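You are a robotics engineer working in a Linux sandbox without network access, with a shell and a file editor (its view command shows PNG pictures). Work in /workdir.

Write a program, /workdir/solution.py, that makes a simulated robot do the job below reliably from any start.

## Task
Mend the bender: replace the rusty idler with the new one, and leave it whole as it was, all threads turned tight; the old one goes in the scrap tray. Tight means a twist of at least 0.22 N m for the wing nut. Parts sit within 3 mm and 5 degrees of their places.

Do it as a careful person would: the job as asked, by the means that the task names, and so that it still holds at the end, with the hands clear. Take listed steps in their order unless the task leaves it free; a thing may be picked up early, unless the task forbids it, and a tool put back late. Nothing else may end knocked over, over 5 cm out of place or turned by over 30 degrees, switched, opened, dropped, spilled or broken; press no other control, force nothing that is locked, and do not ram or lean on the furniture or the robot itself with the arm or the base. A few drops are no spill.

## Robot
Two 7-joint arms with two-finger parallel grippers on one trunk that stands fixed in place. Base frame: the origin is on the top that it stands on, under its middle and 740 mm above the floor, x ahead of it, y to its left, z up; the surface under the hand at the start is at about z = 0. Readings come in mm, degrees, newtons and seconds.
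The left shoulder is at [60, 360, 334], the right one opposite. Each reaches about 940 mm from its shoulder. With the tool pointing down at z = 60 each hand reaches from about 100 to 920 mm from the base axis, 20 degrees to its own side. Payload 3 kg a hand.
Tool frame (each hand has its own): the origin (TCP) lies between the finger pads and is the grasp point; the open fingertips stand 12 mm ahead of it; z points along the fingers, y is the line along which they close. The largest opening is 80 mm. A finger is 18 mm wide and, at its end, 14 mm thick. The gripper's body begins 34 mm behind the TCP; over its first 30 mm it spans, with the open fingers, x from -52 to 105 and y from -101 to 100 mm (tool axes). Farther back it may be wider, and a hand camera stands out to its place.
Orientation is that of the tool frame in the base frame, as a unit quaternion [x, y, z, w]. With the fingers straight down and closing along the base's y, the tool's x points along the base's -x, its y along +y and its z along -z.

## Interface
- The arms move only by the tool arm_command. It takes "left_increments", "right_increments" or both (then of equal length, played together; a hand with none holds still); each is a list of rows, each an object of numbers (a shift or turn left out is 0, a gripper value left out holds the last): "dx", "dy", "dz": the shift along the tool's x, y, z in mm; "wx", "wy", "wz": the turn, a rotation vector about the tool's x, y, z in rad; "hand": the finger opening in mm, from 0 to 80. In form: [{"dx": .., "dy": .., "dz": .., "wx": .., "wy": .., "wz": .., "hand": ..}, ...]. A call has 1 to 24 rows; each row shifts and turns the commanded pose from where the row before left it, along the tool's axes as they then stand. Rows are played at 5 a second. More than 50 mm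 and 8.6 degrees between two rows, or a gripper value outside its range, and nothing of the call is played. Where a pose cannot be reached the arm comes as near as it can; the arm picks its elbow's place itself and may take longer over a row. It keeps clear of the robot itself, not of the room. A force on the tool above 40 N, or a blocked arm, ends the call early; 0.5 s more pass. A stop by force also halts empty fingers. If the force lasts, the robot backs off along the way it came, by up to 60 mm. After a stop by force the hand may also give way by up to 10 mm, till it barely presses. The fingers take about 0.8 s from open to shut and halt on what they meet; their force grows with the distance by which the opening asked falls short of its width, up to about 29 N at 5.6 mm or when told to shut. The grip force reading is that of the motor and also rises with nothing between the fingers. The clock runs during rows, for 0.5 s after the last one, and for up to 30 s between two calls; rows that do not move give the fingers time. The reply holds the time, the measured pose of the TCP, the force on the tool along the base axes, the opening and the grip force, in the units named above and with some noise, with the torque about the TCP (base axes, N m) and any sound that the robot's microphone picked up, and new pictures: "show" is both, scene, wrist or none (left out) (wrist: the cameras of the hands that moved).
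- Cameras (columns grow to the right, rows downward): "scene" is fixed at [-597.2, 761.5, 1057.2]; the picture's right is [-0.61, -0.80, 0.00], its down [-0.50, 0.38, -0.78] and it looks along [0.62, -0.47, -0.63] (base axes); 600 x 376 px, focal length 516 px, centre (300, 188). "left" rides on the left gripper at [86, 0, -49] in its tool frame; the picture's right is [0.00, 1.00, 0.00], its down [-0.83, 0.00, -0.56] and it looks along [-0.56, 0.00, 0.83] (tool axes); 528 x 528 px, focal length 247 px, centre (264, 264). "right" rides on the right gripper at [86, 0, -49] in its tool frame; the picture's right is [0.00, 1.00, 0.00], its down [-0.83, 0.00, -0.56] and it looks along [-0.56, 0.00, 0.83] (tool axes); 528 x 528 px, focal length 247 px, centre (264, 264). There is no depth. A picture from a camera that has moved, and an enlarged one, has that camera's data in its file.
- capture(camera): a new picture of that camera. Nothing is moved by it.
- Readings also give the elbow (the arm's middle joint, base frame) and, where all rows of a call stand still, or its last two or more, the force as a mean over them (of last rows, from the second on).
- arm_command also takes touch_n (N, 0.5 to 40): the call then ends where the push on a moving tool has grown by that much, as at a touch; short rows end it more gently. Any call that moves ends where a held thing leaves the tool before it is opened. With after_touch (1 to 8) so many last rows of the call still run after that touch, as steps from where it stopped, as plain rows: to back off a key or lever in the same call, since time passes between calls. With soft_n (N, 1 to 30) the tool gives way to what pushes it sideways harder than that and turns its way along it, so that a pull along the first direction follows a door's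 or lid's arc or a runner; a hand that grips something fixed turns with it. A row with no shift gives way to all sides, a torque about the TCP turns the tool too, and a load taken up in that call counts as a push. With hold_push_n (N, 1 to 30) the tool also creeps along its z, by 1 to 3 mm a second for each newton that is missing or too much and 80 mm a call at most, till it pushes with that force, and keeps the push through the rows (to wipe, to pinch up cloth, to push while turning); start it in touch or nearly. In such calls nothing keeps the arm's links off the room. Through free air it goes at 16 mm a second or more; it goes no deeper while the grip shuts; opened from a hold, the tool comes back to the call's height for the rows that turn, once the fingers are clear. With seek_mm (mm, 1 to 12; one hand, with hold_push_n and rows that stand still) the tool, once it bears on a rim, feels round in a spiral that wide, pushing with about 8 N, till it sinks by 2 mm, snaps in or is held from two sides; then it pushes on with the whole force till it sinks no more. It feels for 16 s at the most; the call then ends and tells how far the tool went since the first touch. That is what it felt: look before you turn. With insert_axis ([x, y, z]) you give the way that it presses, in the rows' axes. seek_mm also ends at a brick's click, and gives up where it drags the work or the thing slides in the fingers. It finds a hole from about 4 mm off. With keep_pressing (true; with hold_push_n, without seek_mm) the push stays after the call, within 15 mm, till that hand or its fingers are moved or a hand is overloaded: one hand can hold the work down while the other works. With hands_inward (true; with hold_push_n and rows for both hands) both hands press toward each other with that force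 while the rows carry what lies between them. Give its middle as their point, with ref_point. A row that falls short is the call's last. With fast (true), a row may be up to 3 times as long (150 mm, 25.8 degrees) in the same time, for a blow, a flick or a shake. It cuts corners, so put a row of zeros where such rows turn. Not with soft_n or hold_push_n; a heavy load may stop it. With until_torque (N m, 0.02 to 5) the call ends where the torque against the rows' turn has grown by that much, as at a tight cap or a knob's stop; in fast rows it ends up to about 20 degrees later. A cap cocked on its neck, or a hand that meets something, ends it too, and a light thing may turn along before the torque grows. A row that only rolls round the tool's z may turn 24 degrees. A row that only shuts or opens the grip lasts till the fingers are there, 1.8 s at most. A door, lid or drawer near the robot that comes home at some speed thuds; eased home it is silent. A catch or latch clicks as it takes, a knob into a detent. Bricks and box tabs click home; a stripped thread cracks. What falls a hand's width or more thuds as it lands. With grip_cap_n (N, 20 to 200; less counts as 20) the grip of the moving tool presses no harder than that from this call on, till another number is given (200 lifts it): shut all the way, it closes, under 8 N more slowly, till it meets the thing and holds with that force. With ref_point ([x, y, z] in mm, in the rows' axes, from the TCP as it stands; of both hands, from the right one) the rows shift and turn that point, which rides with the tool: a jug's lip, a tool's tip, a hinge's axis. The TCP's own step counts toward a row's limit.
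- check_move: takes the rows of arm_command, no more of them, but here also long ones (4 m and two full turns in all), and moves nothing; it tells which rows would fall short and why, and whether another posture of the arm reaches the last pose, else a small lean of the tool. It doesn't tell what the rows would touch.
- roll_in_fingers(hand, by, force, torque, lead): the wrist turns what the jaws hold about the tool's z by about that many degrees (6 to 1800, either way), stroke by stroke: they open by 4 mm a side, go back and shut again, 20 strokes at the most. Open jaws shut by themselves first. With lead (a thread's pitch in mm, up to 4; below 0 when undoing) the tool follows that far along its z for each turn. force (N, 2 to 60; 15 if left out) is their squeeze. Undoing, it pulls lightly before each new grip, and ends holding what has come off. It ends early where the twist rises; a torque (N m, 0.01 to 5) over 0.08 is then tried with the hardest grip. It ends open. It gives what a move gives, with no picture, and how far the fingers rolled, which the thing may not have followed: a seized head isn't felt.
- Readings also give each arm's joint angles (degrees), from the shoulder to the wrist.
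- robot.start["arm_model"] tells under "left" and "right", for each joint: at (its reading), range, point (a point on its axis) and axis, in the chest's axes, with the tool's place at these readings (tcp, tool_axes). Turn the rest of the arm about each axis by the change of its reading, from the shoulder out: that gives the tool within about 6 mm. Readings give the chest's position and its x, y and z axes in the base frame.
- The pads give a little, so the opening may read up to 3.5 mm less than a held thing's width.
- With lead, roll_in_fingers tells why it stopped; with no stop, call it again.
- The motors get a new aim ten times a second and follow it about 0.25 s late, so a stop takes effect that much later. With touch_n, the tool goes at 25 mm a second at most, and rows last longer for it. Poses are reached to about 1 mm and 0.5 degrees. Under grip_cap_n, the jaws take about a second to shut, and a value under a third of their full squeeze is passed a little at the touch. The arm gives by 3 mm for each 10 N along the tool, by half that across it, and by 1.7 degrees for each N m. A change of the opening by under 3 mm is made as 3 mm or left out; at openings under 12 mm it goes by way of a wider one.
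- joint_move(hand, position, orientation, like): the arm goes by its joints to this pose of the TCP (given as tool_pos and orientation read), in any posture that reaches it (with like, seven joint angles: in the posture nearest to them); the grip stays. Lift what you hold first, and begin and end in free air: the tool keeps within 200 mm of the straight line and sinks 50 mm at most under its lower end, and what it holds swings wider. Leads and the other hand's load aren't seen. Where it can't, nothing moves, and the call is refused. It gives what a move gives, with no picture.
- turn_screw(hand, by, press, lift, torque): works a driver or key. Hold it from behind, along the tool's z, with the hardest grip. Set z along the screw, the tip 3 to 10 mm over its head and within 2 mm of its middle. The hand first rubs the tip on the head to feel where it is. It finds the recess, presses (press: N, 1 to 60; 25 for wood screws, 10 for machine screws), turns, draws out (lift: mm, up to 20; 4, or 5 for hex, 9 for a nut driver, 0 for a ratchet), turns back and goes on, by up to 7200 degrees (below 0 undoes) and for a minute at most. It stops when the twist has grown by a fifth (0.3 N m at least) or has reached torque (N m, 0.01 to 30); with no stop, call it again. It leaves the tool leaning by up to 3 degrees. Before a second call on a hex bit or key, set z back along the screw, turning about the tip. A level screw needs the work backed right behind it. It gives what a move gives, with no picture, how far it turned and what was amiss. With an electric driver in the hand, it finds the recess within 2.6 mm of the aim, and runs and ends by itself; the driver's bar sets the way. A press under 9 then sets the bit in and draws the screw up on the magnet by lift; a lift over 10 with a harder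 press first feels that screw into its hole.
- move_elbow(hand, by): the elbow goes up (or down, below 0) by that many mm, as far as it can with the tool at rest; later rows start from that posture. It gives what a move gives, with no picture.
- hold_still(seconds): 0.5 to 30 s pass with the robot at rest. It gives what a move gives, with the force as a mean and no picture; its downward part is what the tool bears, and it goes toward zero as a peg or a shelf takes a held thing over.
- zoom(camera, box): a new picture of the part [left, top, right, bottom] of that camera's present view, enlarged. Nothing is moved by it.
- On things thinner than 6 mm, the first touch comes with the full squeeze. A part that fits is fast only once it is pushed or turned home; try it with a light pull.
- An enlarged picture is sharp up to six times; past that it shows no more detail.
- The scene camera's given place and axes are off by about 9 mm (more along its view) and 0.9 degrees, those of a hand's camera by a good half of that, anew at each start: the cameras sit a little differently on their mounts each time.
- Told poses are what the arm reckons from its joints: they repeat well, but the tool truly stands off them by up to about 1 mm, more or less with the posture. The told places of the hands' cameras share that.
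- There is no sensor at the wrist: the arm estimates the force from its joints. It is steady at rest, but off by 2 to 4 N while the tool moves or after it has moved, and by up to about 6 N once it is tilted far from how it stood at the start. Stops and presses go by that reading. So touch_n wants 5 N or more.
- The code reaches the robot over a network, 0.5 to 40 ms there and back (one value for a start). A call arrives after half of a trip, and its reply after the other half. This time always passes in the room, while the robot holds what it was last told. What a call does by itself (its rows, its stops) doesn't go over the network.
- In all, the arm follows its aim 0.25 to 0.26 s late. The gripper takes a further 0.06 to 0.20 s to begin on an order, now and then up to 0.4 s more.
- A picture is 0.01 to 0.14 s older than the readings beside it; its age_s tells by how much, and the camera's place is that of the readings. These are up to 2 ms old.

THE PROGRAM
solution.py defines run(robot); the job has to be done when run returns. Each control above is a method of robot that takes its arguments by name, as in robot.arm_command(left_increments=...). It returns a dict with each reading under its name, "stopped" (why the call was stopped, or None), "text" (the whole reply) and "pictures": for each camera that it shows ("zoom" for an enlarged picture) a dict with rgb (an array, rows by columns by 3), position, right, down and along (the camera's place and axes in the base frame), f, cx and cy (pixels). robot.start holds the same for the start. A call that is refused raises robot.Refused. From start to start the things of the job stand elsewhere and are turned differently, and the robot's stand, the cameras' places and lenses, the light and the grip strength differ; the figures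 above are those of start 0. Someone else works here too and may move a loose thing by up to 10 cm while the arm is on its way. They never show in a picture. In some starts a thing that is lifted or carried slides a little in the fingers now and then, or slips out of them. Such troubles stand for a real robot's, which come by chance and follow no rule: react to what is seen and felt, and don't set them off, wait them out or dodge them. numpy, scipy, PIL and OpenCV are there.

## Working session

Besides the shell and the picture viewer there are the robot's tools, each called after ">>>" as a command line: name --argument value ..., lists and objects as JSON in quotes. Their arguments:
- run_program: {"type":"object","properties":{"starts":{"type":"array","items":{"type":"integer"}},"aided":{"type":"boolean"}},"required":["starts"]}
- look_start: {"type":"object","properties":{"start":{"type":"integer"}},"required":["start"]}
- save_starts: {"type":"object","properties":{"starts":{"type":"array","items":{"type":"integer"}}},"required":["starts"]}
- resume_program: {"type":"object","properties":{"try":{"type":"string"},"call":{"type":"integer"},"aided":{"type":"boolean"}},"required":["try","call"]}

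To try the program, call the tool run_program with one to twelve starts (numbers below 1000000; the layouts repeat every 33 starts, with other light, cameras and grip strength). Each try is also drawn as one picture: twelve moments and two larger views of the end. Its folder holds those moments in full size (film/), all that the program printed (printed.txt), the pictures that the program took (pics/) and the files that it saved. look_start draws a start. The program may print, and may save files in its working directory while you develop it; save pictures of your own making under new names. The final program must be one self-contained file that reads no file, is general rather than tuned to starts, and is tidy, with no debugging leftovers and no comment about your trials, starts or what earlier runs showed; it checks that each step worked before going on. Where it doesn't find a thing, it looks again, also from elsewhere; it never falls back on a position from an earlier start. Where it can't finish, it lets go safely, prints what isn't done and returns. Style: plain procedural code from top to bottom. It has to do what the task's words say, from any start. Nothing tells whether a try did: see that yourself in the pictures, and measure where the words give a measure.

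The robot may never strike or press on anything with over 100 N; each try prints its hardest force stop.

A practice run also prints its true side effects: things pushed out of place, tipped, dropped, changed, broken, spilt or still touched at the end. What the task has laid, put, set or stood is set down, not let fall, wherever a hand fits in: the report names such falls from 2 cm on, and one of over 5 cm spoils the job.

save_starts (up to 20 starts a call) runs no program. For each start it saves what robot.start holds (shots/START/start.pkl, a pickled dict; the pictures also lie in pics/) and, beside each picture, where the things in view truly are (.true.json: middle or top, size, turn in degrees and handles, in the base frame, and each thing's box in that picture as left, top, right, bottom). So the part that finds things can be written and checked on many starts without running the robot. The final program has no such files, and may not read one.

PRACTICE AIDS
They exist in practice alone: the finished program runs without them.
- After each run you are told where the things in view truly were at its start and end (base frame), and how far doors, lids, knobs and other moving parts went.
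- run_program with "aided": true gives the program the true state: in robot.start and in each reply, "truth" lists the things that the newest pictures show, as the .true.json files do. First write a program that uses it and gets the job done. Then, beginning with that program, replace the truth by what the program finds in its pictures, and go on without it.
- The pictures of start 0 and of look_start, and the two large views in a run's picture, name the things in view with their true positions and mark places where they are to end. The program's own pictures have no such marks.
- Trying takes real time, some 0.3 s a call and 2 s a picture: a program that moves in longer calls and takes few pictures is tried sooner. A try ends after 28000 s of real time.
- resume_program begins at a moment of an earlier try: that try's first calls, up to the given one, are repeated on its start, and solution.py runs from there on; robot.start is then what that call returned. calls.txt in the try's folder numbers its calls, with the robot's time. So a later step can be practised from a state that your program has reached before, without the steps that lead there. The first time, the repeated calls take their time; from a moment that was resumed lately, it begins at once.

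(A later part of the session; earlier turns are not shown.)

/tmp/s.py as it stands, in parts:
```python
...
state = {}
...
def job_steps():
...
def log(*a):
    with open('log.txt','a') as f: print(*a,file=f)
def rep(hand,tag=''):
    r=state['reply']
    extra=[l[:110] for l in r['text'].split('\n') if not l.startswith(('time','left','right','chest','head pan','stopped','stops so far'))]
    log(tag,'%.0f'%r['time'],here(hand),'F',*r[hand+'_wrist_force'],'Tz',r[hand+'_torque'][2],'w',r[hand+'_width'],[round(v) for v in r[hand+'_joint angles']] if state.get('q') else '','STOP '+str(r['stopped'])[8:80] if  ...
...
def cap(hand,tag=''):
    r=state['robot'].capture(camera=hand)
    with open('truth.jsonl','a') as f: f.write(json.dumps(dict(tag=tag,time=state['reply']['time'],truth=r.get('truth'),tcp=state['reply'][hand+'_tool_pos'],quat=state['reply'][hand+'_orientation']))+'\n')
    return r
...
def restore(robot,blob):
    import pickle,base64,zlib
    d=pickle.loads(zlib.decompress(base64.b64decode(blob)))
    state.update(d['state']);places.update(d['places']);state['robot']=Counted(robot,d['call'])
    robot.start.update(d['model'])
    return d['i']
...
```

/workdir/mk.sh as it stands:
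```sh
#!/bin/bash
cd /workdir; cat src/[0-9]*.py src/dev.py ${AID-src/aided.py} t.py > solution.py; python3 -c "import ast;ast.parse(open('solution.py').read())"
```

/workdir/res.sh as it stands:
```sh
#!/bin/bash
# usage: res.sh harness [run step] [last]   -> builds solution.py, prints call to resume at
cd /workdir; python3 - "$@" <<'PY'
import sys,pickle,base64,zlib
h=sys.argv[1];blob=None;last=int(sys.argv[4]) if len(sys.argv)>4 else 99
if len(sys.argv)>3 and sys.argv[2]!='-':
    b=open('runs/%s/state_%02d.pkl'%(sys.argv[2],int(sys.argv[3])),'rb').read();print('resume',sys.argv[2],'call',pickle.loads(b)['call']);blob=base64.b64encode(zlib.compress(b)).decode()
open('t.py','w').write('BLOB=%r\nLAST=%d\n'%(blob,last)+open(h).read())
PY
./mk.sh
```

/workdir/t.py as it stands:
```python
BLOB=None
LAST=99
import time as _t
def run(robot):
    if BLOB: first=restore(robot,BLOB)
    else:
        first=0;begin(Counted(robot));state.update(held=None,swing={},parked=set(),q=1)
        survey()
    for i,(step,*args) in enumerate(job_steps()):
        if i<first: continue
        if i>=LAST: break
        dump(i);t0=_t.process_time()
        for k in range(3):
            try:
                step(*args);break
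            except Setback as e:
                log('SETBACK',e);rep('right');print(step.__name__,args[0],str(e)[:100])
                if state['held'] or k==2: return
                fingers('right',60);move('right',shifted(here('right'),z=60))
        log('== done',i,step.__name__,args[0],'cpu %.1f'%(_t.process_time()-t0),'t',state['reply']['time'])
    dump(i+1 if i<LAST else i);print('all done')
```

View /workdir/runs/030_start17/film.png

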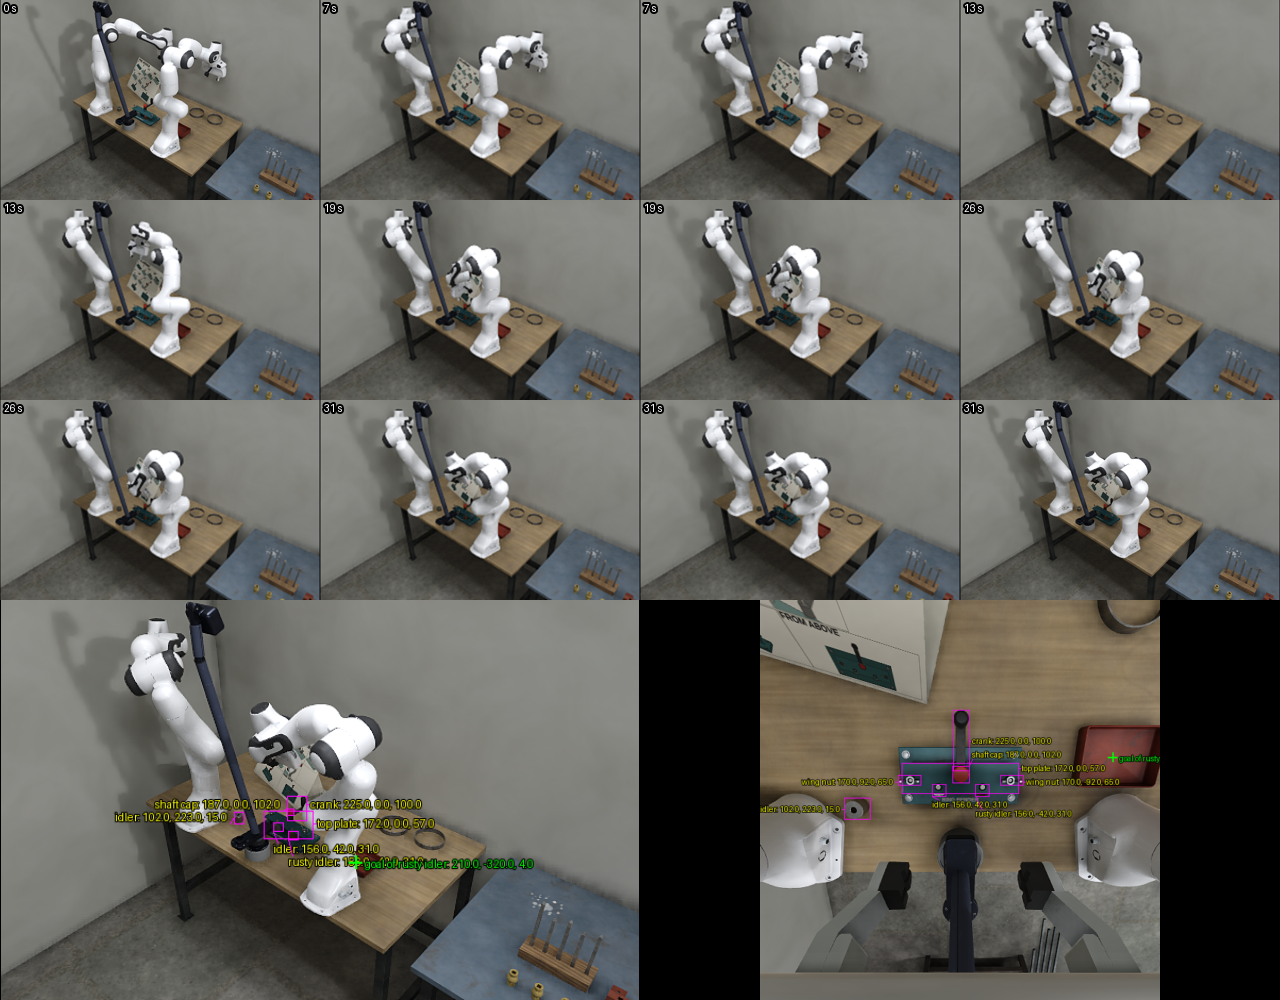

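```bash
cd /workdir && cat runs/025_start24/calls.txt | head -12; cut -c1-200 runs/030_start0/log.txt | awk 'NR<32 || /==|SETB|chk|range|elbow/'; tail -22 runs/030_start0/log.txt | cut -c1-220
```

```text
1 1.3 s arm_command
2 2.5 s arm_command
3 6.6 s arm_command
4 6.6 s capture
5 7.8 s arm_command
6 11.0 s joint_move
7 13.4 s arm_command
8 13.4 s capture
9 15.8 s arm_command
10 16.5 s arm_command
11 16.5 s capture
12 18.8 s arm_command
grip {'name': 'cap', 'hand': 'right', 'tilt': 0, 'back': 0, 'turn': None, 'pose': array([136. , 150. ,  99. , 126.5,   0. ])}
took cap 32 [136.2 150.4  98.4 126.8  -0.1] F 0.5 -0.7 1.4 Tz -0.03 w 24.6 [34, 26, 45, 133, -34, 34, -22]  
 lifted 34 [135.5 150.3 123.1 126.8  -0.1] F 1.1 -1.4 0.0 Tz 0.0 w 24.6 [30, 22, 49, 133, -29, 36, -25]  
set cap gap -0.5 43 [359.8  60.2   6.5  89.5  -0.2] F 0.5 -1.8 5.4 Tz 0.02 w 24.6 [26, 35, 24, 129, -38, 22, -8]  
== done 0 park cap cpu 0.1 t 45.4
grip {'name': 'crank', 'hand': 'right', 'tilt': 0, 'back': 0, 'turn': 0, 'pose': array([136., 150.,  77.,   0.,   0.])}
took crank 55 [135.7 150.1  76.5  -0.2   0.2] F -0.6 -2.4 0.6 Tz 0.04 w 25.9 [49, 24, 30, 133, -25, 28, 99]  
 lifted 58 [135.6 150.3 121.4  -0.2   0.3] F -1.1 -1.9 0.2 Tz -0.18 w 25.9 [45, 18, 35, 134, -18, 33, 94]  
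set crank gap -1.3 68 [ 284.8 -104.4   10.2  -44.8    6.8] F 2.0 0.0 5.1 Tz -0.16 w 25.9 [27, 19, 22, 162, 25, -1, 68]  
== done 1 park crank cpu 0.2 t 70.8
range [0, np.float64(166.8315213759545), np.float64(240.8315213759545)]
  grasp -80 85 [120.   57.7  65.3 170.5  -0. ] F -0.6 -0.6 1.6 Tz 0.01 w 38.2 [64, 13, 15, 152, -12, 16, -80]  
stroke 71 53.2 86 [119.9  58.   65.6 241.3  -0.2] F 0.8 -0.8 3.2 Tz -0.03 w 38.2 [50, 14, 27, 151, -21, 18, -144]  
  grasp -6 90 [120.1  57.6  64.8 166.9   0. ] F 0.6 -3.1 0.7 Tz -0.01 w 15.4 [67, 13, 13, 151, -10, 17, -78]  
stroke 74 53.5 91 [119.8  58.1  65.  241.1   0.2] F -0.7 -1.8 2.9 Tz -0.01 w 15.4 [49, 14, 28, 151, -23, 17, -143]  
  grasp 19 94 [120.3  58.2  66.1 215.6   0.1] F -0.5 0.4 1.8 Tz 0.0 w 15.8 [56, 14, 22, 151, -18, 17, -121]  
stroke 25 53.6 95 [120.   58.5  66.2 241.   -0.1] F 1.2 3.5 1.6 Tz 0.02 w 15.8 [50, 14, 27, 151, -22, 18, -144]  
  grasp -86 99 [120.5  57.8  65.4 166.8   0. ] F -0.1 -1.1 0.3 Tz 0.11 w 38.5 [66, 13, 14, 151, -10, 17, -78]  
stroke 74 53.8 100 [120.3  58.4  65.9 240.8   0. ] F 0.5 2.0 0.0 Tz 0.02 w 38.5 [49, 14, 28, 151, -22, 18, -143]  
  grasp -12 104 [120.6  57.6  65.3 166.8  -0.3] F 1.2 -0.2 0.4 Tz -0.1 w 15.8 [66, 13, 14, 152, -10, 16, -78]  
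stroke 74 54.1 105 [120.2  58.5  66.  240.8   0.1] F 0.1 4.8 1.5 Tz -0.08 w 15.8 [51, 14, 26, 151, -21, 17, -144]  
  grasp 20 108 [119.5  57.7  66.4 208.7   0.1] F -0.2 1.9 0.8 Tz 0.07 w 15.8 [57, 13, 22, 151, -17, 17, -115]  
stroke 32 54.2 110 [119.7  57.6  66.5 241.   -0.1] F -1.3 2.4 0.4 Tz 0.03 w 15.8 [50, 14, 28, 151, -22, 18, -143]  
  grasp -86 113 [119.9  57.9  65.7 166.6   0.1] F -0.3 -4.5 0.7 Tz -0.03 w 38.5 [65, 13, 14, 151, -12, 16, -76]  
stroke 75 54.5 114 [119.9  57.8  66.  241.2   0. ] F -1.3 -3.3 0.6 Tz -0.07 w 38.5 [51, 14, 27, 151, -20, 18, -145]  
  grasp -11 117 [119.7  57.9  66.8 166.4   0.4] F 1.4 0.0 -0.1 Tz 0.02 w 15.8 [65, 13, 15, 151, -13, 17, -75]  
stroke 75 54.7 119 [119.7  57.7  67.1 241.4  -0.2] F -0.4 -2.9 2.4 Tz 0.0 w 15.8 [50, 14, 28, 151, -21, 18, -144]  
  grasp 19 122 [119.9  57.9  67.1 211.    0.1] F 0.6 -2.5 1.1 Tz 0.02 w 15.8 [55, 13, 23, 151, -18, 17, -116]  
stroke 30 54.8 123 [119.8  57.9  67.2 240.9   0.1] F 1.0 -0.8 1.2 Tz 0.09 w 15.8 [51, 14, 27, 151, -21, 18, -144]  
  grasp -87 126 [119.8  57.9  66.7 166.9  -0.2] F 0.7 -1.3 1.2 Tz 0.01 w 38.5 [63, 13, 16, 151, -11, 17, -77]  
stroke 74 55.1 127 [119.8  57.8  67.  240.9   0.2] F -1.2 -1.2 2.1 Tz -0.03 w 38.5 [50, 14, 28, 151, -22, 18, -143]  
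== done 2 park_nut near nut cpu 0.4 t 287.7
range [32, np.float64(-96.69174584228699), np.float64(-28.69174584228699)]
SETBACK no way leads to a place for the far nut
stroke 32 59.5 514 [120.2 241.6  70.9 -28.5  31.9] F -2.2 -5.3 3.2 Tz -0.11 w 15.6 [54, 35, 27, 119, 38, 26, 70]  
  pull -0.0 515 [120.2 241.6  70.8 -28.7  31.8] F 0.8 -5.6 -9.5 Tz -0.09 w 15.6 [54, 35, 27, 119, 38, 26, 70]  
  grasp 87 520 [119.9 242.4  71.7 -96.6  32.1] F -1.4 -1.1 2.7 Tz 0.19 w 37.8 [52, 46, 47, 120, 68, -32, 100]  
stroke 68 59.8 523 [119.3 242.2  71.9 -28.6  32.2] F -3.3 -1.4 -1.0 Tz 0.13 w 37.6 [53, 35, 28, 119, 38, 26, 71]  
  grasp -81 526 [120.4 241.3  71.  -40.6  32.3] F -2.7 -3.3 2.5 Tz 0.16 w 38.4 [53, 34, 30, 122, 45, 17, 74]  
stroke 12 59.8 527 [120.7 241.4  71.1 -28.9  31.7] F -3.8 -3.3 2.5 Tz 0.02 w 38.4 [53, 35, 28, 119, 37, 26, 71]  
  grasp -13 531 [119.8 242.2  71.7 -96.3  31.8] F -1.8 -4.8 2.8 Tz 0.3 w 15.9 [51, 46, 47, 120, 70, -31, 99]  
stroke 68 60.0 533 [119.4 242.4  71.8 -28.6  32. ] F -4.8 -5.4 1.7 Tz -0.04 w 15.9 [53, 35, 28, 119, 38, 26, 70]  
  pull 0.1 534 [119.4 242.4  71.9 -28.6  32. ] F -3.5 -1.8 -8.3 Tz -0.07 w 15.9 [53, 35, 28, 119, 38, 26, 70]  
  grasp 20 539 [120.1 241.2  72.2 -61.7  32.1] F -3.7 -4.2 2.2 Tz 0.03 w 15.8 [53, 35, 35, 124, 60, 1, 81]  
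stroke 33 60.2 540 [120.6 241.5  72.4 -28.7  31.9] F -6.0 -4.3 1.9 Tz -0.05 w 15.8 [54, 34, 27, 119, 38, 26, 70]  
  pull 0.1 541 [120.7 241.5  72.5 -28.7  31.9] F -3.4 -2.7 -7.6 Tz -0.05 w 15.8 [54, 34, 27, 119, 38, 26, 70]  
  grasp 87 546 [119.6 241.7  72.1 -96.4  31.7] F -4.0 -4.0 3.0 Tz 0.18 w 38.1 [52, 46, 47, 120, 70, -31, 99]  
stroke 68 60.4 548 [119.5 242.   72.2 -28.9  32. ] F -6.5 -3.7 3.0 Tz 0.06 w 37.9 [54, 34, 27, 119, 38, 26, 70]  
  grasp -81 552 [121.2 240.9  72.5 -40.5  32.2] F -2.0 -3.6 4.2 Tz 0.28 w 38.5 [53, 34, 30, 122, 46, 18, 74]  
stroke 12 60.4 553 [121.1 241.1  72.7 -28.7  32. ] F -3.5 -5.2 1.5 Tz 0.2 w 38.5 [54, 34, 27, 119, 38, 26, 70]  
  grasp -13 556 [119.9 242.8  72.4 -96.4  32.1] F -4.9 -1.2 2.8 Tz 0.14 w 16.1 [51, 46, 47, 120, 68, -31, 100]  
stroke 68 60.7 559 [119.3 242.8  72.4 -28.8  32.2] F -6.2 -5.4 1.6 Tz -0.07 w 15.9 [53, 35, 28, 119, 38, 26, 71]  
  pull 3.9 560 [122.7 243.   76.3 -29.1  32. ] F -0.8 -0.6 2.0 Tz 0.06 w 15.9 [53, 34, 28, 119, 38, 26, 71]  
 lifted 562 [122.6 243.6  96.7 -28.9  32. ] F -1.0 -1.6 -0.4 Tz 0.04 w 15.9 [53, 31, 28, 120, 37, 28, 72]  
SETBACK no way leads to a place for the far nut
 563 [157.4 223.  159.7 -29.1  32. ] F 0.3 -1.1 -0.3 Tz 0.0 w 15.9 [48, 22, 28, 122, 37, 37, 72]  
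```

```bash
cd /workdir && cut -c1-230 runs/030_start2/log.txt | awk 'NR<34 || /==|SETB|chk|range|elbow|STOP/'; tail -8 runs/030_start2/log.txt | cut -c1-220
```

```text
grip {'name': 'cap', 'hand': 'right', 'tilt': 0, 'back': 0, 'turn': None, 'pose': array([186. , 100. ,  99. , 119.7,   0. ])}
took cap 32 [185.9 100.3  99.1 119.7  -0.1] F 0.7 -0.2 -1.2 Tz 0.03 w 24.8 [49, 14, 24, 142, -12, 26, -36]  
 lifted 35 [186.  100.3 125.  119.6  -0. ] F 0.6 -0.3 -2.6 Tz -0.05 w 24.8 [48, 10, 26, 142, -9, 29, -38]  
set cap gap 0.1 45 [255.  -60.    7.1  11.8  -0.1] F 0.7 -0.6 3.5 Tz 0.19 w 24.8 [47, 20, 2, 158, -32, 2, 69]  
== done 0 park cap cpu 0.1 t 47.6
grip {'name': 'crank', 'hand': 'right', 'tilt': 0, 'back': 0, 'turn': 0, 'pose': array([186., 100.,  77.,   0.,   0.])}
took crank 55 [186.2  99.8  77.8  -0.3   0.3] F -1.1 -0.2 0.6 Tz 0.1 w 25.9 [40, 19, 32, 141, -24, 25, 92]  
 lifted 59 [186.2  99.2 122.1  -0.3   0.1] F 1.5 0.2 -4.1 Tz -0.05 w 25.9 [35, 12, 38, 142, -14, 30, 85]  
set crank gap 6.3 71 [ 420.3 -314.9   17.8   -0.     7.2] F -0.1 0.0 2.5 Tz 0.14 w 25.9 [9, 17, -1, 156, 6, 14, 2]  
== done 1 park crank cpu 0.2 t 74.2
range [0, np.float64(-21.642091355679767), np.float64(258.3579086443202)]
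  grasp -80 85 [170.1   8.1  64.8  -9.9  -0.1] F 0.3 -3.3 0.3 Tz 0.18 w 38.1 [77, 9, -3, 158, 2, 13, 82]  
stroke -91 52.7 90 [ 170.1    8.2   66.  -101.1    0.1] F 1.9 -3.8 -1.4 Tz -0.04 w 38.1 [27, 12, 40, 157, -29, 15, -165]  
  grasp 22 95 [169.8   8.4  66.  -23.3  -0.7] F -1.5 -6.7 0.2 Tz 0.08 w 15.9 [-18, 57, 77, 151, -85, 55, -209]  
stroke 0 52.7 95 [169.8   8.4  66.  -23.3  -0.7] F -1.5 -6.8 0.2 Tz 0.07 w 15.9 [-18, 57, 77, 151, -85, 55, -209]  
  grasp 21 98 [169.3   8.3  65.4 -23.1  -0.6] F -0.8 -1.5 -1.3 Tz 0.18 w 15.9 [-20, 66, 78, 151, -89, 64, -209]  
stroke 0 52.7 99 [169.3   8.3  65.4 -23.1  -0.6] F -0.9 -1.8 -1.4 Tz 0.19 w 15.9 [-20, 66, 78, 151, -89, 64, -209]  
  grasp 21 102 [169.8   8.1  65.9 -22.9  -0.9] F -2.0 -4.1 -1.6 Tz 0.08 w 15.9 [-20, 64, 78, 151, -88, 62, -209]  
stroke 0 52.7 103 [169.8   8.1  65.9 -22.9  -0.9] F -2.0 -4.2 -1.6 Tz 0.1 w 15.9 [-20, 64, 78, 151, -88, 62, -209]  
  grasp 21 105 [169.9   8.2  66.2 -23.   -0.7] F -0.3 -1.0 -1.7 Tz 0.13 w 15.9 [-21, 68, 79, 151, -90, 66, -209]  
stroke 0 52.7 106 [169.9   8.2  66.2 -23.   -0.7] F -0.3 -1.1 -1.7 Tz 0.12 w 15.9 [-21, 68, 79, 151, -90, 66, -209]  
  grasp 21 109 [169.5   8.3  66.1 -23.   -0.6] F 0.9 0.4 -0.3 Tz 0.15 w 15.9 [-21, 67, 79, 151, -89, 65, -209]  
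stroke 0 52.7 110 [169.5   8.3  66.1 -23.   -0.6] F 1.0 0.0 -0.3 Tz 0.15 w 15.9 [-21, 67, 79, 151, -89, 65, -209]  
  grasp 21 112 [169.9   8.2  66.1 -23.4  -0.6] F -2.1 -4.6 -0.8 Tz 0.22 w 15.9 [-20, 65, 78, 151, -88, 62, -209]  
stroke 0 52.7 113 [169.9   8.2  66.1 -23.4  -0.6] F -2.3 -4.5 -0.8 Tz 0.22 w 15.9 [-20, 65, 78, 151, -88, 62, -209]  
  grasp 21 116 [169.5   8.4  65.9 -23.   -0.6] F 0.6 -2.4 -1.0 Tz 0.14 w 15.9 [-20, 65, 78, 151, -88, 63, -209]  
stroke 0 52.7 117 [169.5   8.4  65.9 -23.   -0.6] F 0.4 -2.3 -1.0 Tz 0.13 w 15.9 [-20, 65, 78, 151, -88, 63, -209]  
  grasp 21 120 [169.7   8.1  66.3 -23.   -0.4] F -0.8 -5.6 -0.1 Tz 0.06 w 15.9 [-21, 65, 78, 151, -89, 63, -209]  
stroke 0 52.7 121 [169.7   8.1  66.3 -23.   -0.4] F -0.8 -5.6 -0.2 Tz 0.06 w 15.9 [-21, 65, 78, 151, -89, 63, -209]  
  grasp 21 124 [170.2   7.9  66.3 -22.9  -0.7] F -0.5 -1.5 -1.1 Tz 0.03 w 15.9 [-21, 69, 79, 151, -91, 66, -209]  
stroke 0 52.7 124 [170.2   7.9  66.3 -22.9  -0.7] F -0.4 -1.6 -1.1 Tz 0.02 w 15.9 [-21, 69, 79, 151, -91, 66, -209]  
  grasp 21 127 [170.3   8.1  66.9 -23.4  -0.7] F -0.4 -3.0 -1.4 Tz 0.08 w 15.9 [-22, 72, 79, 151, -91, 69, -209]  
stroke 0 52.7 128 [170.3   8.1  66.9 -23.4  -0.7] F -0.4 -2.9 -1.5 Tz 0.09 w 15.9 [-22, 72, 79, 151, -91, 69, -209]  
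SETBACK the near nut does not come off
elbow before [ 375.  -398.9  411.9] 347 [169.2  10.1  71.  -23.1  -0.8] F 0.9 -0.5 -1.1 Tz 0.07 w 59.9 [-22, 73, 80, 151, -91, 71, -209]  
elbow after [ 364.  -387.   451.1] 348 [169.1  10.2  70.8 -23.1  -0.8] F 0.6 0.2 -1.1 Tz 0.05 w 59.9 [-20, 66, 79, 151, -88, 64, -209]  
      chk [170.    8.   64.7 118.4   0. ] right hand would fall short: row 2, 3, 4, 5, 6, 7 (row 2: joint 7 at its end (1 is at the shoulder); short by 29.0 mm and 47.0 degrees; another postur
      chk [170.    8.   64.7 118.4   0. ] right hand would fall short: row 1, 2, 3, 4, 5, 6, 7 (row 1: joint 7 at its end (1 is at the shoulder); short by 46.0 mm and 1.0 degrees; another post
      chk [170.    8.   64.7 118.4   0. ] right hand would fall short: row 2, 3, 4, 5, 6, 7, 8, 9 (row 2: joint 7 at its end (1 is at the shoulder); short by 154.0 mm and 1.0 degrees; another 
      chk [170.    8.   64.7 118.4   0. ] right hand would fall short: row 1, 2, 3, 4, 5, 6, 7, 8, 9 (row 1: joint 7 at its end (1 is at the shoulder); short by 46.0 mm and 1.0 degrees; anothe
elbow before [ 364.  -387.   451.1] 348 [169.1  10.2  70.8 -23.1  -0.8] F 0.6 0.2 -1.1 Tz 0.05 w 59.9 [-20, 66, 79, 151, -88, 64, -209]  
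elbow after [ 364.  -387.   451.1] 349 [169.1  10.2  70.8 -23.1  -0.7] F 0.6 0.2 -1.1 Tz 0.05 w 59.9 [-20, 66, 79, 151, -88, 64, -209]  
      chk [170.    8.   64.7  80.4  32. ] right hand would fall short: row 1, 2, 3, 4, 5, 6, 7 (row 1: joint 7 at its end (1 is at the shoulder); short by 57.0 mm and 1.0 degrees; another post
      chk [170.    8.   64.7  80.4  32. ] right hand would fall short: row 1, 2, 3, 4, 5, 6, 7 (row 1: joint 7 at its end (1 is at the shoulder); short by 108.0 mm and 2.0 degrees; another pos
      chk [170.    8.   64.7  80.4  32. ] right hand would fall short: row 2, 3, 4, 5, 6, 7, 8, 9 (row 2: joint 7 at its end (1 is at the shoulder); short by 163.0 mm and 1.0 degrees; another 
      chk [170.    8.   64.7  80.4  32. ] right hand would fall short: row 1, 2, 3, 4, 5, 6, 7, 8, 9 (row 1: joint 7 at its end (1 is at the shoulder); short by 57.0 mm and 1.0 degrees; anothe
elbow before [ 364.  -387.   451.1] 349 [169.1  10.2  70.8 -23.1  -0.7] F 0.6 0.2 -1.1 Tz 0.05 w 59.9 [-20, 66, 79, 151, -88, 64, -209]  
elbow after [ 364.  -387.   451.1] 350 [169.1  10.2  70.8 -23.1  -0.7] F 0.6 0.2 -1.1 Tz 0.05 w 59.9 [-20, 66, 79, 151, -88, 64, -209]  
range [32, np.float64(-95.64209135567977), np.float64(-3.642091355679767)]
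stroke 73 52.9 362 [170.5   8.2  65.5 -22.9  31.9] F -1.2 0.2 -1.4 Tz 0.0 w 38.5 [24, 40, 30, 123, -159, -34, -125] STOP in row 11 (right hand): the arm was blocked; the commanded pose is now t ['the right forearm leant on somethi
stroke 71 60.8 609 [173.2   6.6  68.7 -25.1  31.8] F 1.0 -0.7 -1.3 Tz 0.21 w 15.9 [24, 38, 28, 125, -154, -32, -130] STOP in row 10 (right hand): the force on the tool passed its limit at 44 N ( 
stroke 73 62.0 654 [165.8  10.   72.5 -22.   32. ] F 5.4 7.2 -0.3 Tz 0.05 w 15.9 [20, 40, 35, 124, -164, -32, -122] STOP in row 10 (right hand): the held thing left the tool; the commanded pose 
stroke 39 62.2 661 [172.4   4.4  74.1 -56.7  31.6] F 2.5 0.9 -2.7 Tz 0.27 w 15.5 [1, 35, 45, 142, -137, -11, -126] STOP in row 6 (right hand): the held thing left the tool; the commanded pose  
SETBACK the right hand did not get through: out of reach
stroke 64 62.4 666 [170.    7.4  74.9 -22.5  31.9] F 0.6 1.0 1.7 Tz 0.12 w 15.5 [20, 40, 35, 123, -164, -33, -121]  
  pull 1.6 667 [169.9   7.5  76.4 -22.6  31.8] F 2.4 1.1 -3.7 Tz 0.1 w 15.5 [20, 40, 36, 124, -164, -33, -121]  
  grasp 20 672 [170.2   7.9  72.6 -63.7  31.7] F 2.7 2.5 -1.7 Tz 0.15 w 15.9 [-6, 38, 51, 145, -137, -4, -123]  
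stroke 41 62.5 673 [170.    7.8  72.9 -22.5  31.8] F 4.5 0.7 -0.3 Tz 0.04 w 15.9 [20, 40, 35, 123, -164, -33, -121]  
  pull 2.3 674 [166.5   7.3  75.3 -22.4  31.9] F 1.8 -0.6 -2.0 Tz 0.13 w 15.9 [20, 40, 36, 124, -164, -33, -121]  
 lifted 676 [165.5   6.7  83.6 -23.1  31.9] F 0.2 -1.1 -3.0 Tz 0.09 w 15.9 [20, 38, 36, 125, -163, -33, -121]  
SETBACK the right hand did not get through: out of reach
 677 [166.5   4.8  86.4 -23.   31.7] F 1.3 -0.7 -2.4 Tz 0.09 w 15.9 [18, 37, 37, 126, -163, -33, -122]  
```

```bash
cd /workdir && cut -c1-250 runs/030_start1/log.txt | grep -n "" | awk '/==|SETB|chk|range|elbow|STOP|set |took/' ; n=$(grep -n "met something" runs/030_start1/log.txt | head -1 | cut -d: -f1); sed -n "$((n-6)),$((n+6))p" runs/030_start1/log.txt | cut -c1-200
```

```text
2:took cap 30 [136.1 150.   99.  126.7   0.4] F -0.3 0.4 1.7 Tz -0.01 w 24.7 [35, 25, 44, 132, -32, 34, -23]  
4:set cap gap 0.1 41 [225.4  60.1   7.1 143.9   0.1] F -0.9 -0.1 4.4 Tz 0.12 w 24.7 [32, 31, 28, 140, -50, 18, -39]  
5:== done 0 park cap cpu 0.1 t 43.0
7:took crank 54 [135.1 150.2  76.6  -0.1  -0.2] F -0.7 -0.6 2.9 Tz 0.14 w 25.9 [52, 24, 28, 133, -24, 28, 99]  
9:set crank gap -0.8 68 [360.5  60.8  10.7  -0.1   6.7] F -1.7 -0.1 3.4 Tz 0.01 w 25.9 [31, 33, 20, 128, -14, 25, 61]  
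10:== done 1 park crank cpu 0.2 t 70.1
11:range [0, np.float64(166.8315213759545), np.float64(240.8315213759545)]
42:SETBACK the hand met something at the near nut
43: 160 [119.7  58.6  66.  201.9   0.1] F -0.1 0.2 0.5 Tz 0.0 w 16.1 [31, 19, 44, 149, -38, 22, -92] STOP in row 5 (right hand): the force on the tool passed its limit at 46 N (t 
44:range [0, np.float64(166.8315213759545), np.float64(240.8315213759545)]
54:stroke 38 57.0 191 [119.8  58.4  69.3 204.1   0.1] F 0.0 -0.2 -0.5 Tz -0.01 w 15.8 [26, 20, 49, 149, -41, 22, -93] STOP in row 4 (right hand): the held thing left the tool; the commanded pose  
72:stroke 44 58.7 234 [127.4  63.   70.4 210.1   0.9] F -2.3 -0.9 2.1 Tz -0.02 w 15.4 [21, 22, 52, 148, -47, 24, -95] STOP in row 5 (right hand): the force on the tool passed its limit at 49 N (t 
84:stroke 38 59.7 262 [119.7  58.3  71.7 204.4   0. ] F -0.3 -0.2 -0.2 Tz 0.02 w 15.8 [20, 22, 54, 149, -46, 25, -90] STOP in row 4 (right hand): the held thing left the tool; the commanded pose  
100:stroke 74 60.9 301 [118.3  56.3  72.2 240.9  -0.2] F -0.7 0.0 3.1 Tz 0.02 w 15.8 [12, 27, 60, 148, -53, 29, -122] STOP in row 5 (right hand): the held thing left the tool; the commanded pose  
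105:elbow before [ 201.  -329.9  627.1] 310 [120.2  59.1 172.7 241.2  -0.2] F 0.3 0.5 0.1 Tz -0.13 w 15.8 [-22, 25, 100, 149, -38, 42, -132]  
106:elbow after [ 116.1 -317.   652.8] 312 [120.5  58.8 172.2 241.2  -0.2] F -0.4 1.6 1.4 Tz 0.01 w 15.8 [-43, 10, 123, 151, -15, 36, -149]  
107:set near nut gap 0.5 322 [ 315.4 -105.1   12.5   90.     0.2] F -1.3 -0.1 6.0 Tz 0.12 w 15.8 [-84, -26, 144, 153, 70, 16, -96]  
108:== done 2 park_nut near nut cpu 0.5 t 325.9
109:range [32, np.float64(-96.69174584228699), np.float64(-28.69174584228699)]
220:SETBACK the far nut does not come off
222:elbow before [ -10.1 -111.9  534. ] 599 [120.2 241.3  75.9 -28.5  32. ] F -0.5 0.7 0.3 Tz -0.08 w 59.8 [-62, -41, 137, 115, 81, 56, 51]  
223:elbow after [  27.7 -116.9  550.1] 600 [120.4 241.3  76.  -28.5  32. ] F -0.2 1.0 -0.1 Tz 0.07 w 59.8 [-73, -35, 150, 115, 74, 49, 53]  
224:range [32, np.float64(-96.69174584228699), np.float64(-28.69174584228699)]
227:SETBACK the far nut does not come off
229:elbow before [  -3.9 -113.1  538. ] 612 [120.5 242.   75.9 -28.5  31.9] F -1.7 -1.1 0.1 Tz -0.18 w 59.8 [-63, -40, 139, 115, 80, 55, 51]  
230:elbow after [  42.1 -120.   553.9] 614 [120.6 242.1  76.1 -28.5  31.9] F -1.2 -0.8 -0.1 Tz -0.17 w 59.8 [-77, -34, 155, 116, 71, 46, 53]  
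231:range [32, np.float64(-96.69174584228699), np.float64(-28.69174584228699)]
234:SETBACK the far nut does not come off
  grasp -86 144 [126.6  56.4  67.5 166.    0.5] F 6.9 15.4 1.8 Tz 0.06 w 15.8 [39, 16, 36, 150, -30, 20, -63]  
stroke 75 55.7 146 [120.4  59.6  68.7 241.3   0.2] F -10.6 27.9 0.5 Tz -0.14 w 15.8 [24, 20, 50, 149, -42, 23, -129]  
  grasp 19 150 [119.   57.9  66.9 201.4  -0.6] F -12.4 26.1 1.1 Tz -0.03 w 15.8 [32, 18, 43, 150, -35, 21, -95]  
stroke 39 55.9 151 [119.3  57.6  67.1 240.7   0.1] F -11.0 27.9 2.0 Tz -0.1 w 15.8 [24, 21, 50, 149, -44, 23, -128]  
  grasp -86 155 [127.2  56.2  68.8 165.9   0.9] F 9.1 19.3 1.5 Tz -0.07 w 15.6 [38, 16, 37, 150, -31, 20, -62]  
stroke 75 56.1 156 [119.3  58.   70.1 241.3  -0.1] F -9.3 29.4 1.6 Tz -0.09 w 15.6 [21, 21, 52, 149, -43, 23, -129]  
SETBACK the hand met something at the near nut
 160 [119.7  58.6  66.  201.9   0.1] F -0.1 0.2 0.5 Tz 0.0 w 16.1 [31, 19, 44, 149, -38, 22, -92] STOP in row 5 (right hand): the force on the tool passed its limit at 46 N (t 
range [0, np.float64(166.8315213759545), np.float64(240.8315213759545)]
  grasp 20 169 [120.6  58.4  68.1 200.7   0. ] F 0.1 1.3 2.3 Tz -0.02 w 15.8 [29, 19, 45, 149, -38, 21, -92]  
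stroke 40 56.3 170 [119.9  59.4  68.4 240.9   0. ] F -1.0 6.6 1.9 Tz 0.06 w 15.8 [21, 22, 52, 148, -46, 24, -126]  
  grasp -86 174 [120.5  58.   68.  166.9   0.2] F -1.1 5.0 1.8 Tz -0.07 w 37.9 [36, 17, 40, 150, -33, 20, -61]  
stroke 74 56.5 176 [119.4  57.6  68.4 240.7   0. ] F -4.0 4.9 2.0 Tz -0.16 w 37.2 [20, 23, 53, 148, -47, 25, -126]  
```

```bash
cd /workdir && sed -n "11,40p;54,58p;70,74p" runs/030_start1/log.txt | cut -c1-150; sed -n "109,120p;200,216p" runs/030_start1/log.txt | cut -c1-150
```

```text
range [0, np.float64(166.8315213759545), np.float64(240.8315213759545)]
  grasp -81 83 [119.9  58.5  65.4 170.8  -0. ] F 0.7 0.1 0.0 Tz -0.1 w 38.4 [42, 16, 34, 150, -29, 18, -68]  
stroke 70 53.2 85 [119.6  58.8  65.7 241.2  -0.2] F -2.0 2.7 0.0 Tz 0.02 w 38.2 [26, 20, 48, 149, -42, 23, -129]  
  grasp -6 88 [119.5  58.3  65.6 166.8  -0. ] F -2.2 2.6 1.7 Tz 0.01 w 15.4 [41, 16, 35, 150, -29, 19, -64]  
stroke 74 53.5 90 [119.5  58.4  65.9 241.2   0.1] F 1.1 -0.1 1.6 Tz 0.12 w 15.4 [25, 21, 49, 149, -44, 23, -128]  
  grasp 20 93 [119.8  58.6  65.6 214.9  -0.3] F -0.6 0.9 1.1 Tz 0.0 w 15.8 [30, 19, 45, 149, -38, 22, -106]  
stroke 26 53.6 94 [119.6  58.7  65.7 240.9  -0.2] F -2.2 -1.8 2.2 Tz -0.03 w 15.8 [26, 21, 48, 148, -42, 23, -129]  
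  grasp -86 97 [120.7  57.7  65.5 166.6  -0.3] F 1.2 1.6 0.6 Tz 0.11 w 38.4 [41, 16, 35, 150, -29, 19, -64]  
stroke 74 53.9 98 [120.1  59.3  66.  240.9   0.2] F -1.3 6.0 -0.5 Tz 0.04 w 38.4 [27, 20, 47, 149, -42, 22, -129]  
  grasp -12 102 [120.3  57.9  66.9 167.    0.1] F -0.6 3.7 1.0 Tz 0.08 w 15.6 [40, 16, 36, 150, -29, 19, -64]  
stroke 74 54.1 104 [120.   59.2  67.3 240.7   0.2] F -2.0 8.9 0.8 Tz 0.02 w 15.6 [27, 20, 48, 149, -42, 22, -129]  
  grasp 20 107 [118.3  57.8  66.3 208.8   0.1] F -4.8 6.8 1.2 Tz -0.01 w 15.8 [33, 18, 42, 150, -36, 21, -101]  
stroke 32 54.2 108 [118.7  57.3  66.5 240.9   0.1] F -0.6 4.9 2.9 Tz 0.08 w 15.8 [26, 20, 48, 149, -42, 22, -129]  
  grasp -86 113 [121.6  57.7  66.1 166.4   0.1] F 1.1 5.5 2.2 Tz -0.08 w 38.4 [40, 16, 36, 150, -29, 19, -64]  
stroke 75 54.5 114 [120.5  60.2  66.8 241.1   0.1] F -3.7 12.1 1.4 Tz 0.03 w 38.4 [26, 21, 48, 148, -42, 23, -129]  
  grasp -11 118 [121.9  57.7  66.9 166.8  -0.3] F 2.6 12.2 1.1 Tz -0.04 w 15.6 [40, 16, 36, 150, -29, 19, -64]  
stroke 74 54.7 119 [120.4  59.9  67.5 240.9   0.5] F -0.8 19.6 0.4 Tz 0.01 w 15.6 [26, 20, 48, 149, -42, 22, -129]  
  grasp 19 123 [117.1  56.9  66.7 210.3  -0.5] F -9.1 13.5 1.0 Tz 0.01 w 15.8 [31, 18, 44, 150, -36, 21, -103]  
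stroke 30 54.8 124 [118.   55.9  67.1 240.7   0. ] F -6.5 14.1 0.3 Tz -0.11 w 15.8 [25, 20, 49, 149, -42, 23, -128]  
  grasp -87 128 [123.1  57.5  66.  166.9   0.3] F 0.3 9.9 0.5 Tz -0.1 w 38.2 [40, 16, 36, 150, -30, 20, -64]  
stroke 74 55.1 130 [119.3  57.7  66.1 240.9  -0.1] F -11.5 11.7 1.7 Tz -0.04 w 37.9 [26, 20, 48, 149, -42, 23, -129]  
  grasp -13 134 [124.   57.3  68.1 166.8   0.5] F 1.9 9.6 2.1 Tz -0.15 w 15.8 [40, 16, 36, 150, -30, 19, -64]  
stroke 74 55.4 136 [121.8  62.3  68.3 240.5   0.8] F -5.7 23.7 1.4 Tz -0.1 w 15.8 [26, 20, 48, 149, -43, 22, -128]  
  grasp 19 139 [118.3  57.7  67.6 208.7  -0.1] F -9.8 22.4 1.0 Tz 0.06 w 15.8 [32, 18, 44, 150, -36, 21, -101]  
stroke 32 55.5 141 [118.8  57.2  67.7 240.7  -0.1] F -7.8 21.6 1.5 Tz -0.01 w 15.8 [25, 20, 49, 149, -42, 23, -129]  
  grasp -86 144 [126.6  56.4  67.5 166.    0.5] F 6.9 15.4 1.8 Tz 0.06 w 15.8 [39, 16, 36, 150, -30, 20, -63]  
stroke 75 55.7 146 [120.4  59.6  68.7 241.3   0.2] F -10.6 27.9 0.5 Tz -0.14 w 15.8 [24, 20, 50, 149, -42, 23, -129]  
  grasp 19 150 [119.   57.9  66.9 201.4  -0.6] F -12.4 26.1 1.1 Tz -0.03 w 15.8 [32, 18, 43, 150, -35, 21, -95]  
stroke 39 55.9 151 [119.3  57.6  67.1 240.7   0.1] F -11.0 27.9 2.0 Tz -0.1 w 15.8 [24, 21, 50, 149, -44, 23, -128]  
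  grasp -86 155 [127.2  56.2  68.8 165.9   0.9] F 9.1 19.3 1.5 Tz -0.07 w 15.6 [38, 16, 37, 150, -31, 20, -62]  
stroke 38 57.0 191 [119.8  58.4  69.3 204.1   0.1] F 0.0 -0.2 -0.5 Tz -0.01 w 15.8 [26, 20, 49, 149, -41, 22, -93] STOP in row 4 (right hand): the hel
  grasp -80 193 [120.5  58.5  69.5 198.2   0.3] F -0.2 2.2 1.0 Tz -0.08 w 15.8 [27, 19, 48, 149, -40, 22, -87]  
stroke 42 57.2 194 [119.9  59.2  69.6 240.5   0.1] F -0.6 4.7 3.1 Tz -0.08 w 15.8 [18, 24, 55, 148, -48, 26, -124]  
  grasp 20 198 [120.1  58.4  69.3 199.8  -0.1] F -2.1 6.1 1.1 Tz 0.09 w 15.8 [26, 20, 48, 149, -41, 22, -89]  
stroke 41 57.3 199 [119.8  58.7  69.5 240.7   0.1] F -3.9 6.0 3.9 Tz -0.02 w 15.8 [18, 24, 55, 148, -49, 26, -124]  
stroke 31 58.6 229 [118.8  57.2  69.7 240.7   0. ] F -8.9 21.4 1.8 Tz -0.01 w 15.8 [16, 25, 57, 148, -51, 27, -122]  
  grasp -86 233 [128.7  56.2  70.1 166.3   0.6] F 12.0 14.5 1.5 Tz -0.13 w 15.4 [29, 18, 45, 150, -37, 22, -58]  
stroke 44 58.7 234 [127.4  63.   70.4 210.1   0.9] F -2.3 -0.9 2.1 Tz -0.02 w 15.4 [21, 22, 52, 148, -47, 24, -95] STOP in row 5 (right hand): the for
  grasp 19 238 [120.6  58.3  70.7 169.8  -0.1] F 2.6 -2.4 2.1 Tz 0.07 w 15.8 [28, 18, 47, 149, -38, 22, -61]  
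stroke 72 59.0 239 [119.9  59.2  70.9 241.3   0.1] F -0.2 4.5 0.1 Tz -0.04 w 15.8 [15, 26, 58, 148, -52, 28, -123]  
range [32, np.float64(-96.69174584228699), np.float64(-28.69174584228699)]
  grasp -1 337 [120.2 242.2  65.5 -89.4  31.8] F -0.3 -0.3 1.5 Tz -0.03 w 51.8 [-67, -36, 158, 117, 110, 10, 80]  
stroke 61 53.2 339 [120.5 241.2  65.1 -28.6  32. ] F -0.8 0.1 1.0 Tz -0.02 w 51.8 [-63, -41, 139, 114, 82, 55, 50]  
  grasp -13 342 [119.8 242.7  65.6 -85.4  31.9] F -1.8 0.4 0.5 Tz 0.07 w 51.8 [-65, -36, 155, 118, 109, 13, 78]  
stroke 57 53.4 344 [120.4 241.9  64.9 -28.7  31.9] F -1.3 -0.2 0.7 Tz -0.15 w 51.8 [-65, -40, 141, 114, 80, 54, 50]  
  grasp -10 346 [119.9 242.1  66.  -88.8  31.9] F -0.6 -0.6 -0.2 Tz 0.0 w 51.8 [-66, -36, 157, 118, 110, 10, 80]  
stroke 60 53.6 349 [120.1 241.3  65.  -28.7  31.8] F 0.0 -0.2 1.0 Tz 0.01 w 51.8 [-63, -42, 138, 114, 82, 55, 50]  
  grasp -13 351 [120.1 242.1  65.8 -85.6  32.1] F -0.5 0.3 1.3 Tz 0.07 w 51.8 [-65, -36, 155, 118, 110, 13, 78]  
stroke 57 53.8 353 [120.7 241.3  65.3 -28.3  31.6] F -0.1 0.6 1.0 Tz 0.06 w 51.8 [-64, -41, 140, 114, 80, 54, 51]  
  grasp -12 356 [120.  241.8  66.7 -85.8  32. ] F -1.8 0.0 2.2 Tz -0.08 w 51.8 [-65, -36, 155, 118, 110, 13, 78]  
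stroke 58 54.0 358 [119.9 242.3  66.8 -28.2  32. ] F -0.6 0.2 1.3 Tz 0.04 w 51.8 [-64, -41, 140, 114, 81, 55, 50]  
  grasp -8 361 [120.3 242.2  66.3 -90.6  32.3] F -1.0 0.3 1.5 Tz 0.07 w 51.8 [-67, -36, 158, 117, 112, 8, 79]  
  grasp -10 552 [120.2 241.4  73.5 -89.   32. ] F -0.5 -0.3 1.0 Tz -0.07 w 51.8 [-65, -35, 156, 118, 109, 10, 81]  
stroke 60 62.2 555 [120.1 241.3  74.1 -28.7  31.9] F 0.6 -0.1 0.4 Tz -0.08 w 51.8 [-62, -40, 138, 115, 81, 55, 51]  
  grasp -13 557 [119.6 242.1  75.1 -85.2  31.9] F -0.8 1.2 -0.8 Tz 0.1 w 51.8 [-64, -35, 154, 119, 107, 13, 80]  
stroke 57 62.4 559 [120.6 241.9  74.6 -28.7  31.9] F -0.5 -0.9 0.1 Tz -0.12 w 51.8 [-63, -40, 139, 115, 80, 55, 51]  
  grasp -13 562 [119.2 241.9  74.6 -85.7  32.2] F -0.5 0.7 1.2 Tz 0.02 w 51.8 [-64, -35, 154, 119, 108, 13, 79]  
stroke 57 62.6 564 [119.8 241.3  74.7 -28.4  31.8] F -0.6 -1.4 0.2 Tz -0.27 w 51.8 [-63, -40, 139, 115, 80, 55, 51]  
  grasp -9 567 [119.9 241.5  74.  -89.2  31.6] F -1.9 -0.5 1.8 Tz -0.14 w 51.8 [-66, -35, 157, 118, 107, 10, 83]  
stroke 61 62.9 569 [120.1 241.4  73.7 -28.2  32.1] F -0.8 -0.9 0.4 Tz -0.02 w 51.8 [-63, -40, 138, 115, 81, 55, 50]  
  grasp -12 572 [120.5 241.8  74.8 -86.3  32.2] F -0.8 1.0 0.8 Tz 0.06 w 51.8 [-64, -35, 154, 119, 108, 13, 80]  
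stroke 58 63.1 574 [120.8 241.2  75.2 -28.7  31.6] F -0.4 -0.3 0.5 Tz -0.12 w 51.8 [-64, -39, 140, 115, 79, 54, 52]  
  grasp -13 577 [119.5 242.4  74.1 -85.5  32.3] F 0.2 0.2 0.9 Tz 0.04 w 51.8 [-64, -35, 154, 119, 108, 13, 79]  
stroke 57 63.3 579 [120.4 241.5  74.4 -28.6  32.1] F -0.6 -1.9 1.1 Tz -0.24 w 51.8 [-63, -40, 139, 115, 80, 55, 51]  
  grasp -16 582 [119.6 242.4  75.  -82.1  31.8] F -0.5 0.2 1.3 Tz -0.01 w 51.8 [-62, -35, 152, 120, 105, 16, 79]  
stroke 53 63.4 584 [120.5 241.8  74.9 -28.7  31.8] F -0.6 0.2 0.9 Tz -0.04 w 51.8 [-62, -41, 137, 115, 81, 56, 51]  
  grasp -14 586 [120.1 242.2  75.3 -85.1  31.9] F -1.2 -0.4 1.6 Tz -0.04 w 51.8 [-64, -35, 153, 119, 106, 14, 80]  
stroke 56 63.6 588 [119.8 241.5  75.2 -28.7  31.9] F -0.7 -0.9 0.7 Tz -0.06 w 51.8 [-63, -40, 138, 115, 80, 55, 51]  
  grasp -17 590 [120.5 242.7  75.6 -82.2  32.1] F 0.0 0.7 1.3 Tz 0.01 w 51.8 [-62, -35, 151, 120, 106, 17, 79]  
```

```bash
cd /workdir && cat > t_x.py <<'E'
def run(robot):
    restore(robot,BLOB)
    global fingers
    f0=fingers
    cnt=[0]
    def fingers(h,o):
        w=f0(h,o);rep(h,'   open');cnt[0]+=1
        if cnt[0]==15:
            log(state['reply']['text']);cap('right');state['robot'].capture(camera='scene')
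            raise SystemExit
        return w
    step,*args=job_steps()[2]
    try: step(*args)
    except SystemExit: pass
E
./res.sh t_x.py 030_start1 2
```

```text
resume 030_start1 call 54
```

>>> resume_program --try "030_start1" --call 54 --aided true

```text
start 1: the program ran to its end; ended at 155 s after 52 calls; force stops 0; side effects: none; picture: runs/031_start1/film.png
truly, at the start (base frame, mm): idler middle [106.0, 192.0, 31.0], turned -90.0 degrees; idler middle [177.0, 328.0, 15.0], turned -70.0 degrees; top plate middle [122.0, 150.0, 57.0], turned -90.0 degrees; crank middle [175.0, 150.0, 100.0], turned 0.0 degrees; wing nut middle [120.0, 242.0, 65.0], turned -90.0 degrees; wing nut middle [120.0, 58.0, 65.0], turned -90.0 degrees; shaft cap middle [137.0, 150.0, 102.0], turned -90.0 degrees; rusty idler middle [106.0, 108.0, 31.0], turned -90.0 degrees; rolled hoop middle [460.0, -310.0, 10.0], turned -90.0 degrees; leaflet middle [441.0, 410.0, 133.0], turned -87.0 degrees; rolled hoop middle [440.0, -150.0, 10.0], turned -90.0 degrees; scrap tray middle [160.0, -170.0, 15.0], turned -90.0 degrees
truly, at the end (base frame, mm): idler middle [177.0, 328.0, 15.0], turned -70.0 degrees; drive roller middle [136.0, 150.0, 59.0], turned -91.0 degrees; top plate middle [122.0, 150.0, 57.0], turned -90.0 degrees; crank middle [403.0, 59.0, 30.0], turned -1.0 degrees; wing nut middle [120.0, 58.0, 68.0], turned 89.0 degrees; shaft cap middle [226.0, 60.0, 10.0], turned -73.0 degrees; rusty idler middle [106.0, 108.0, 31.0], turned -90.0 degrees; scrap tray middle [160.0, -170.0, 15.0], turned -90.0 degrees
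```

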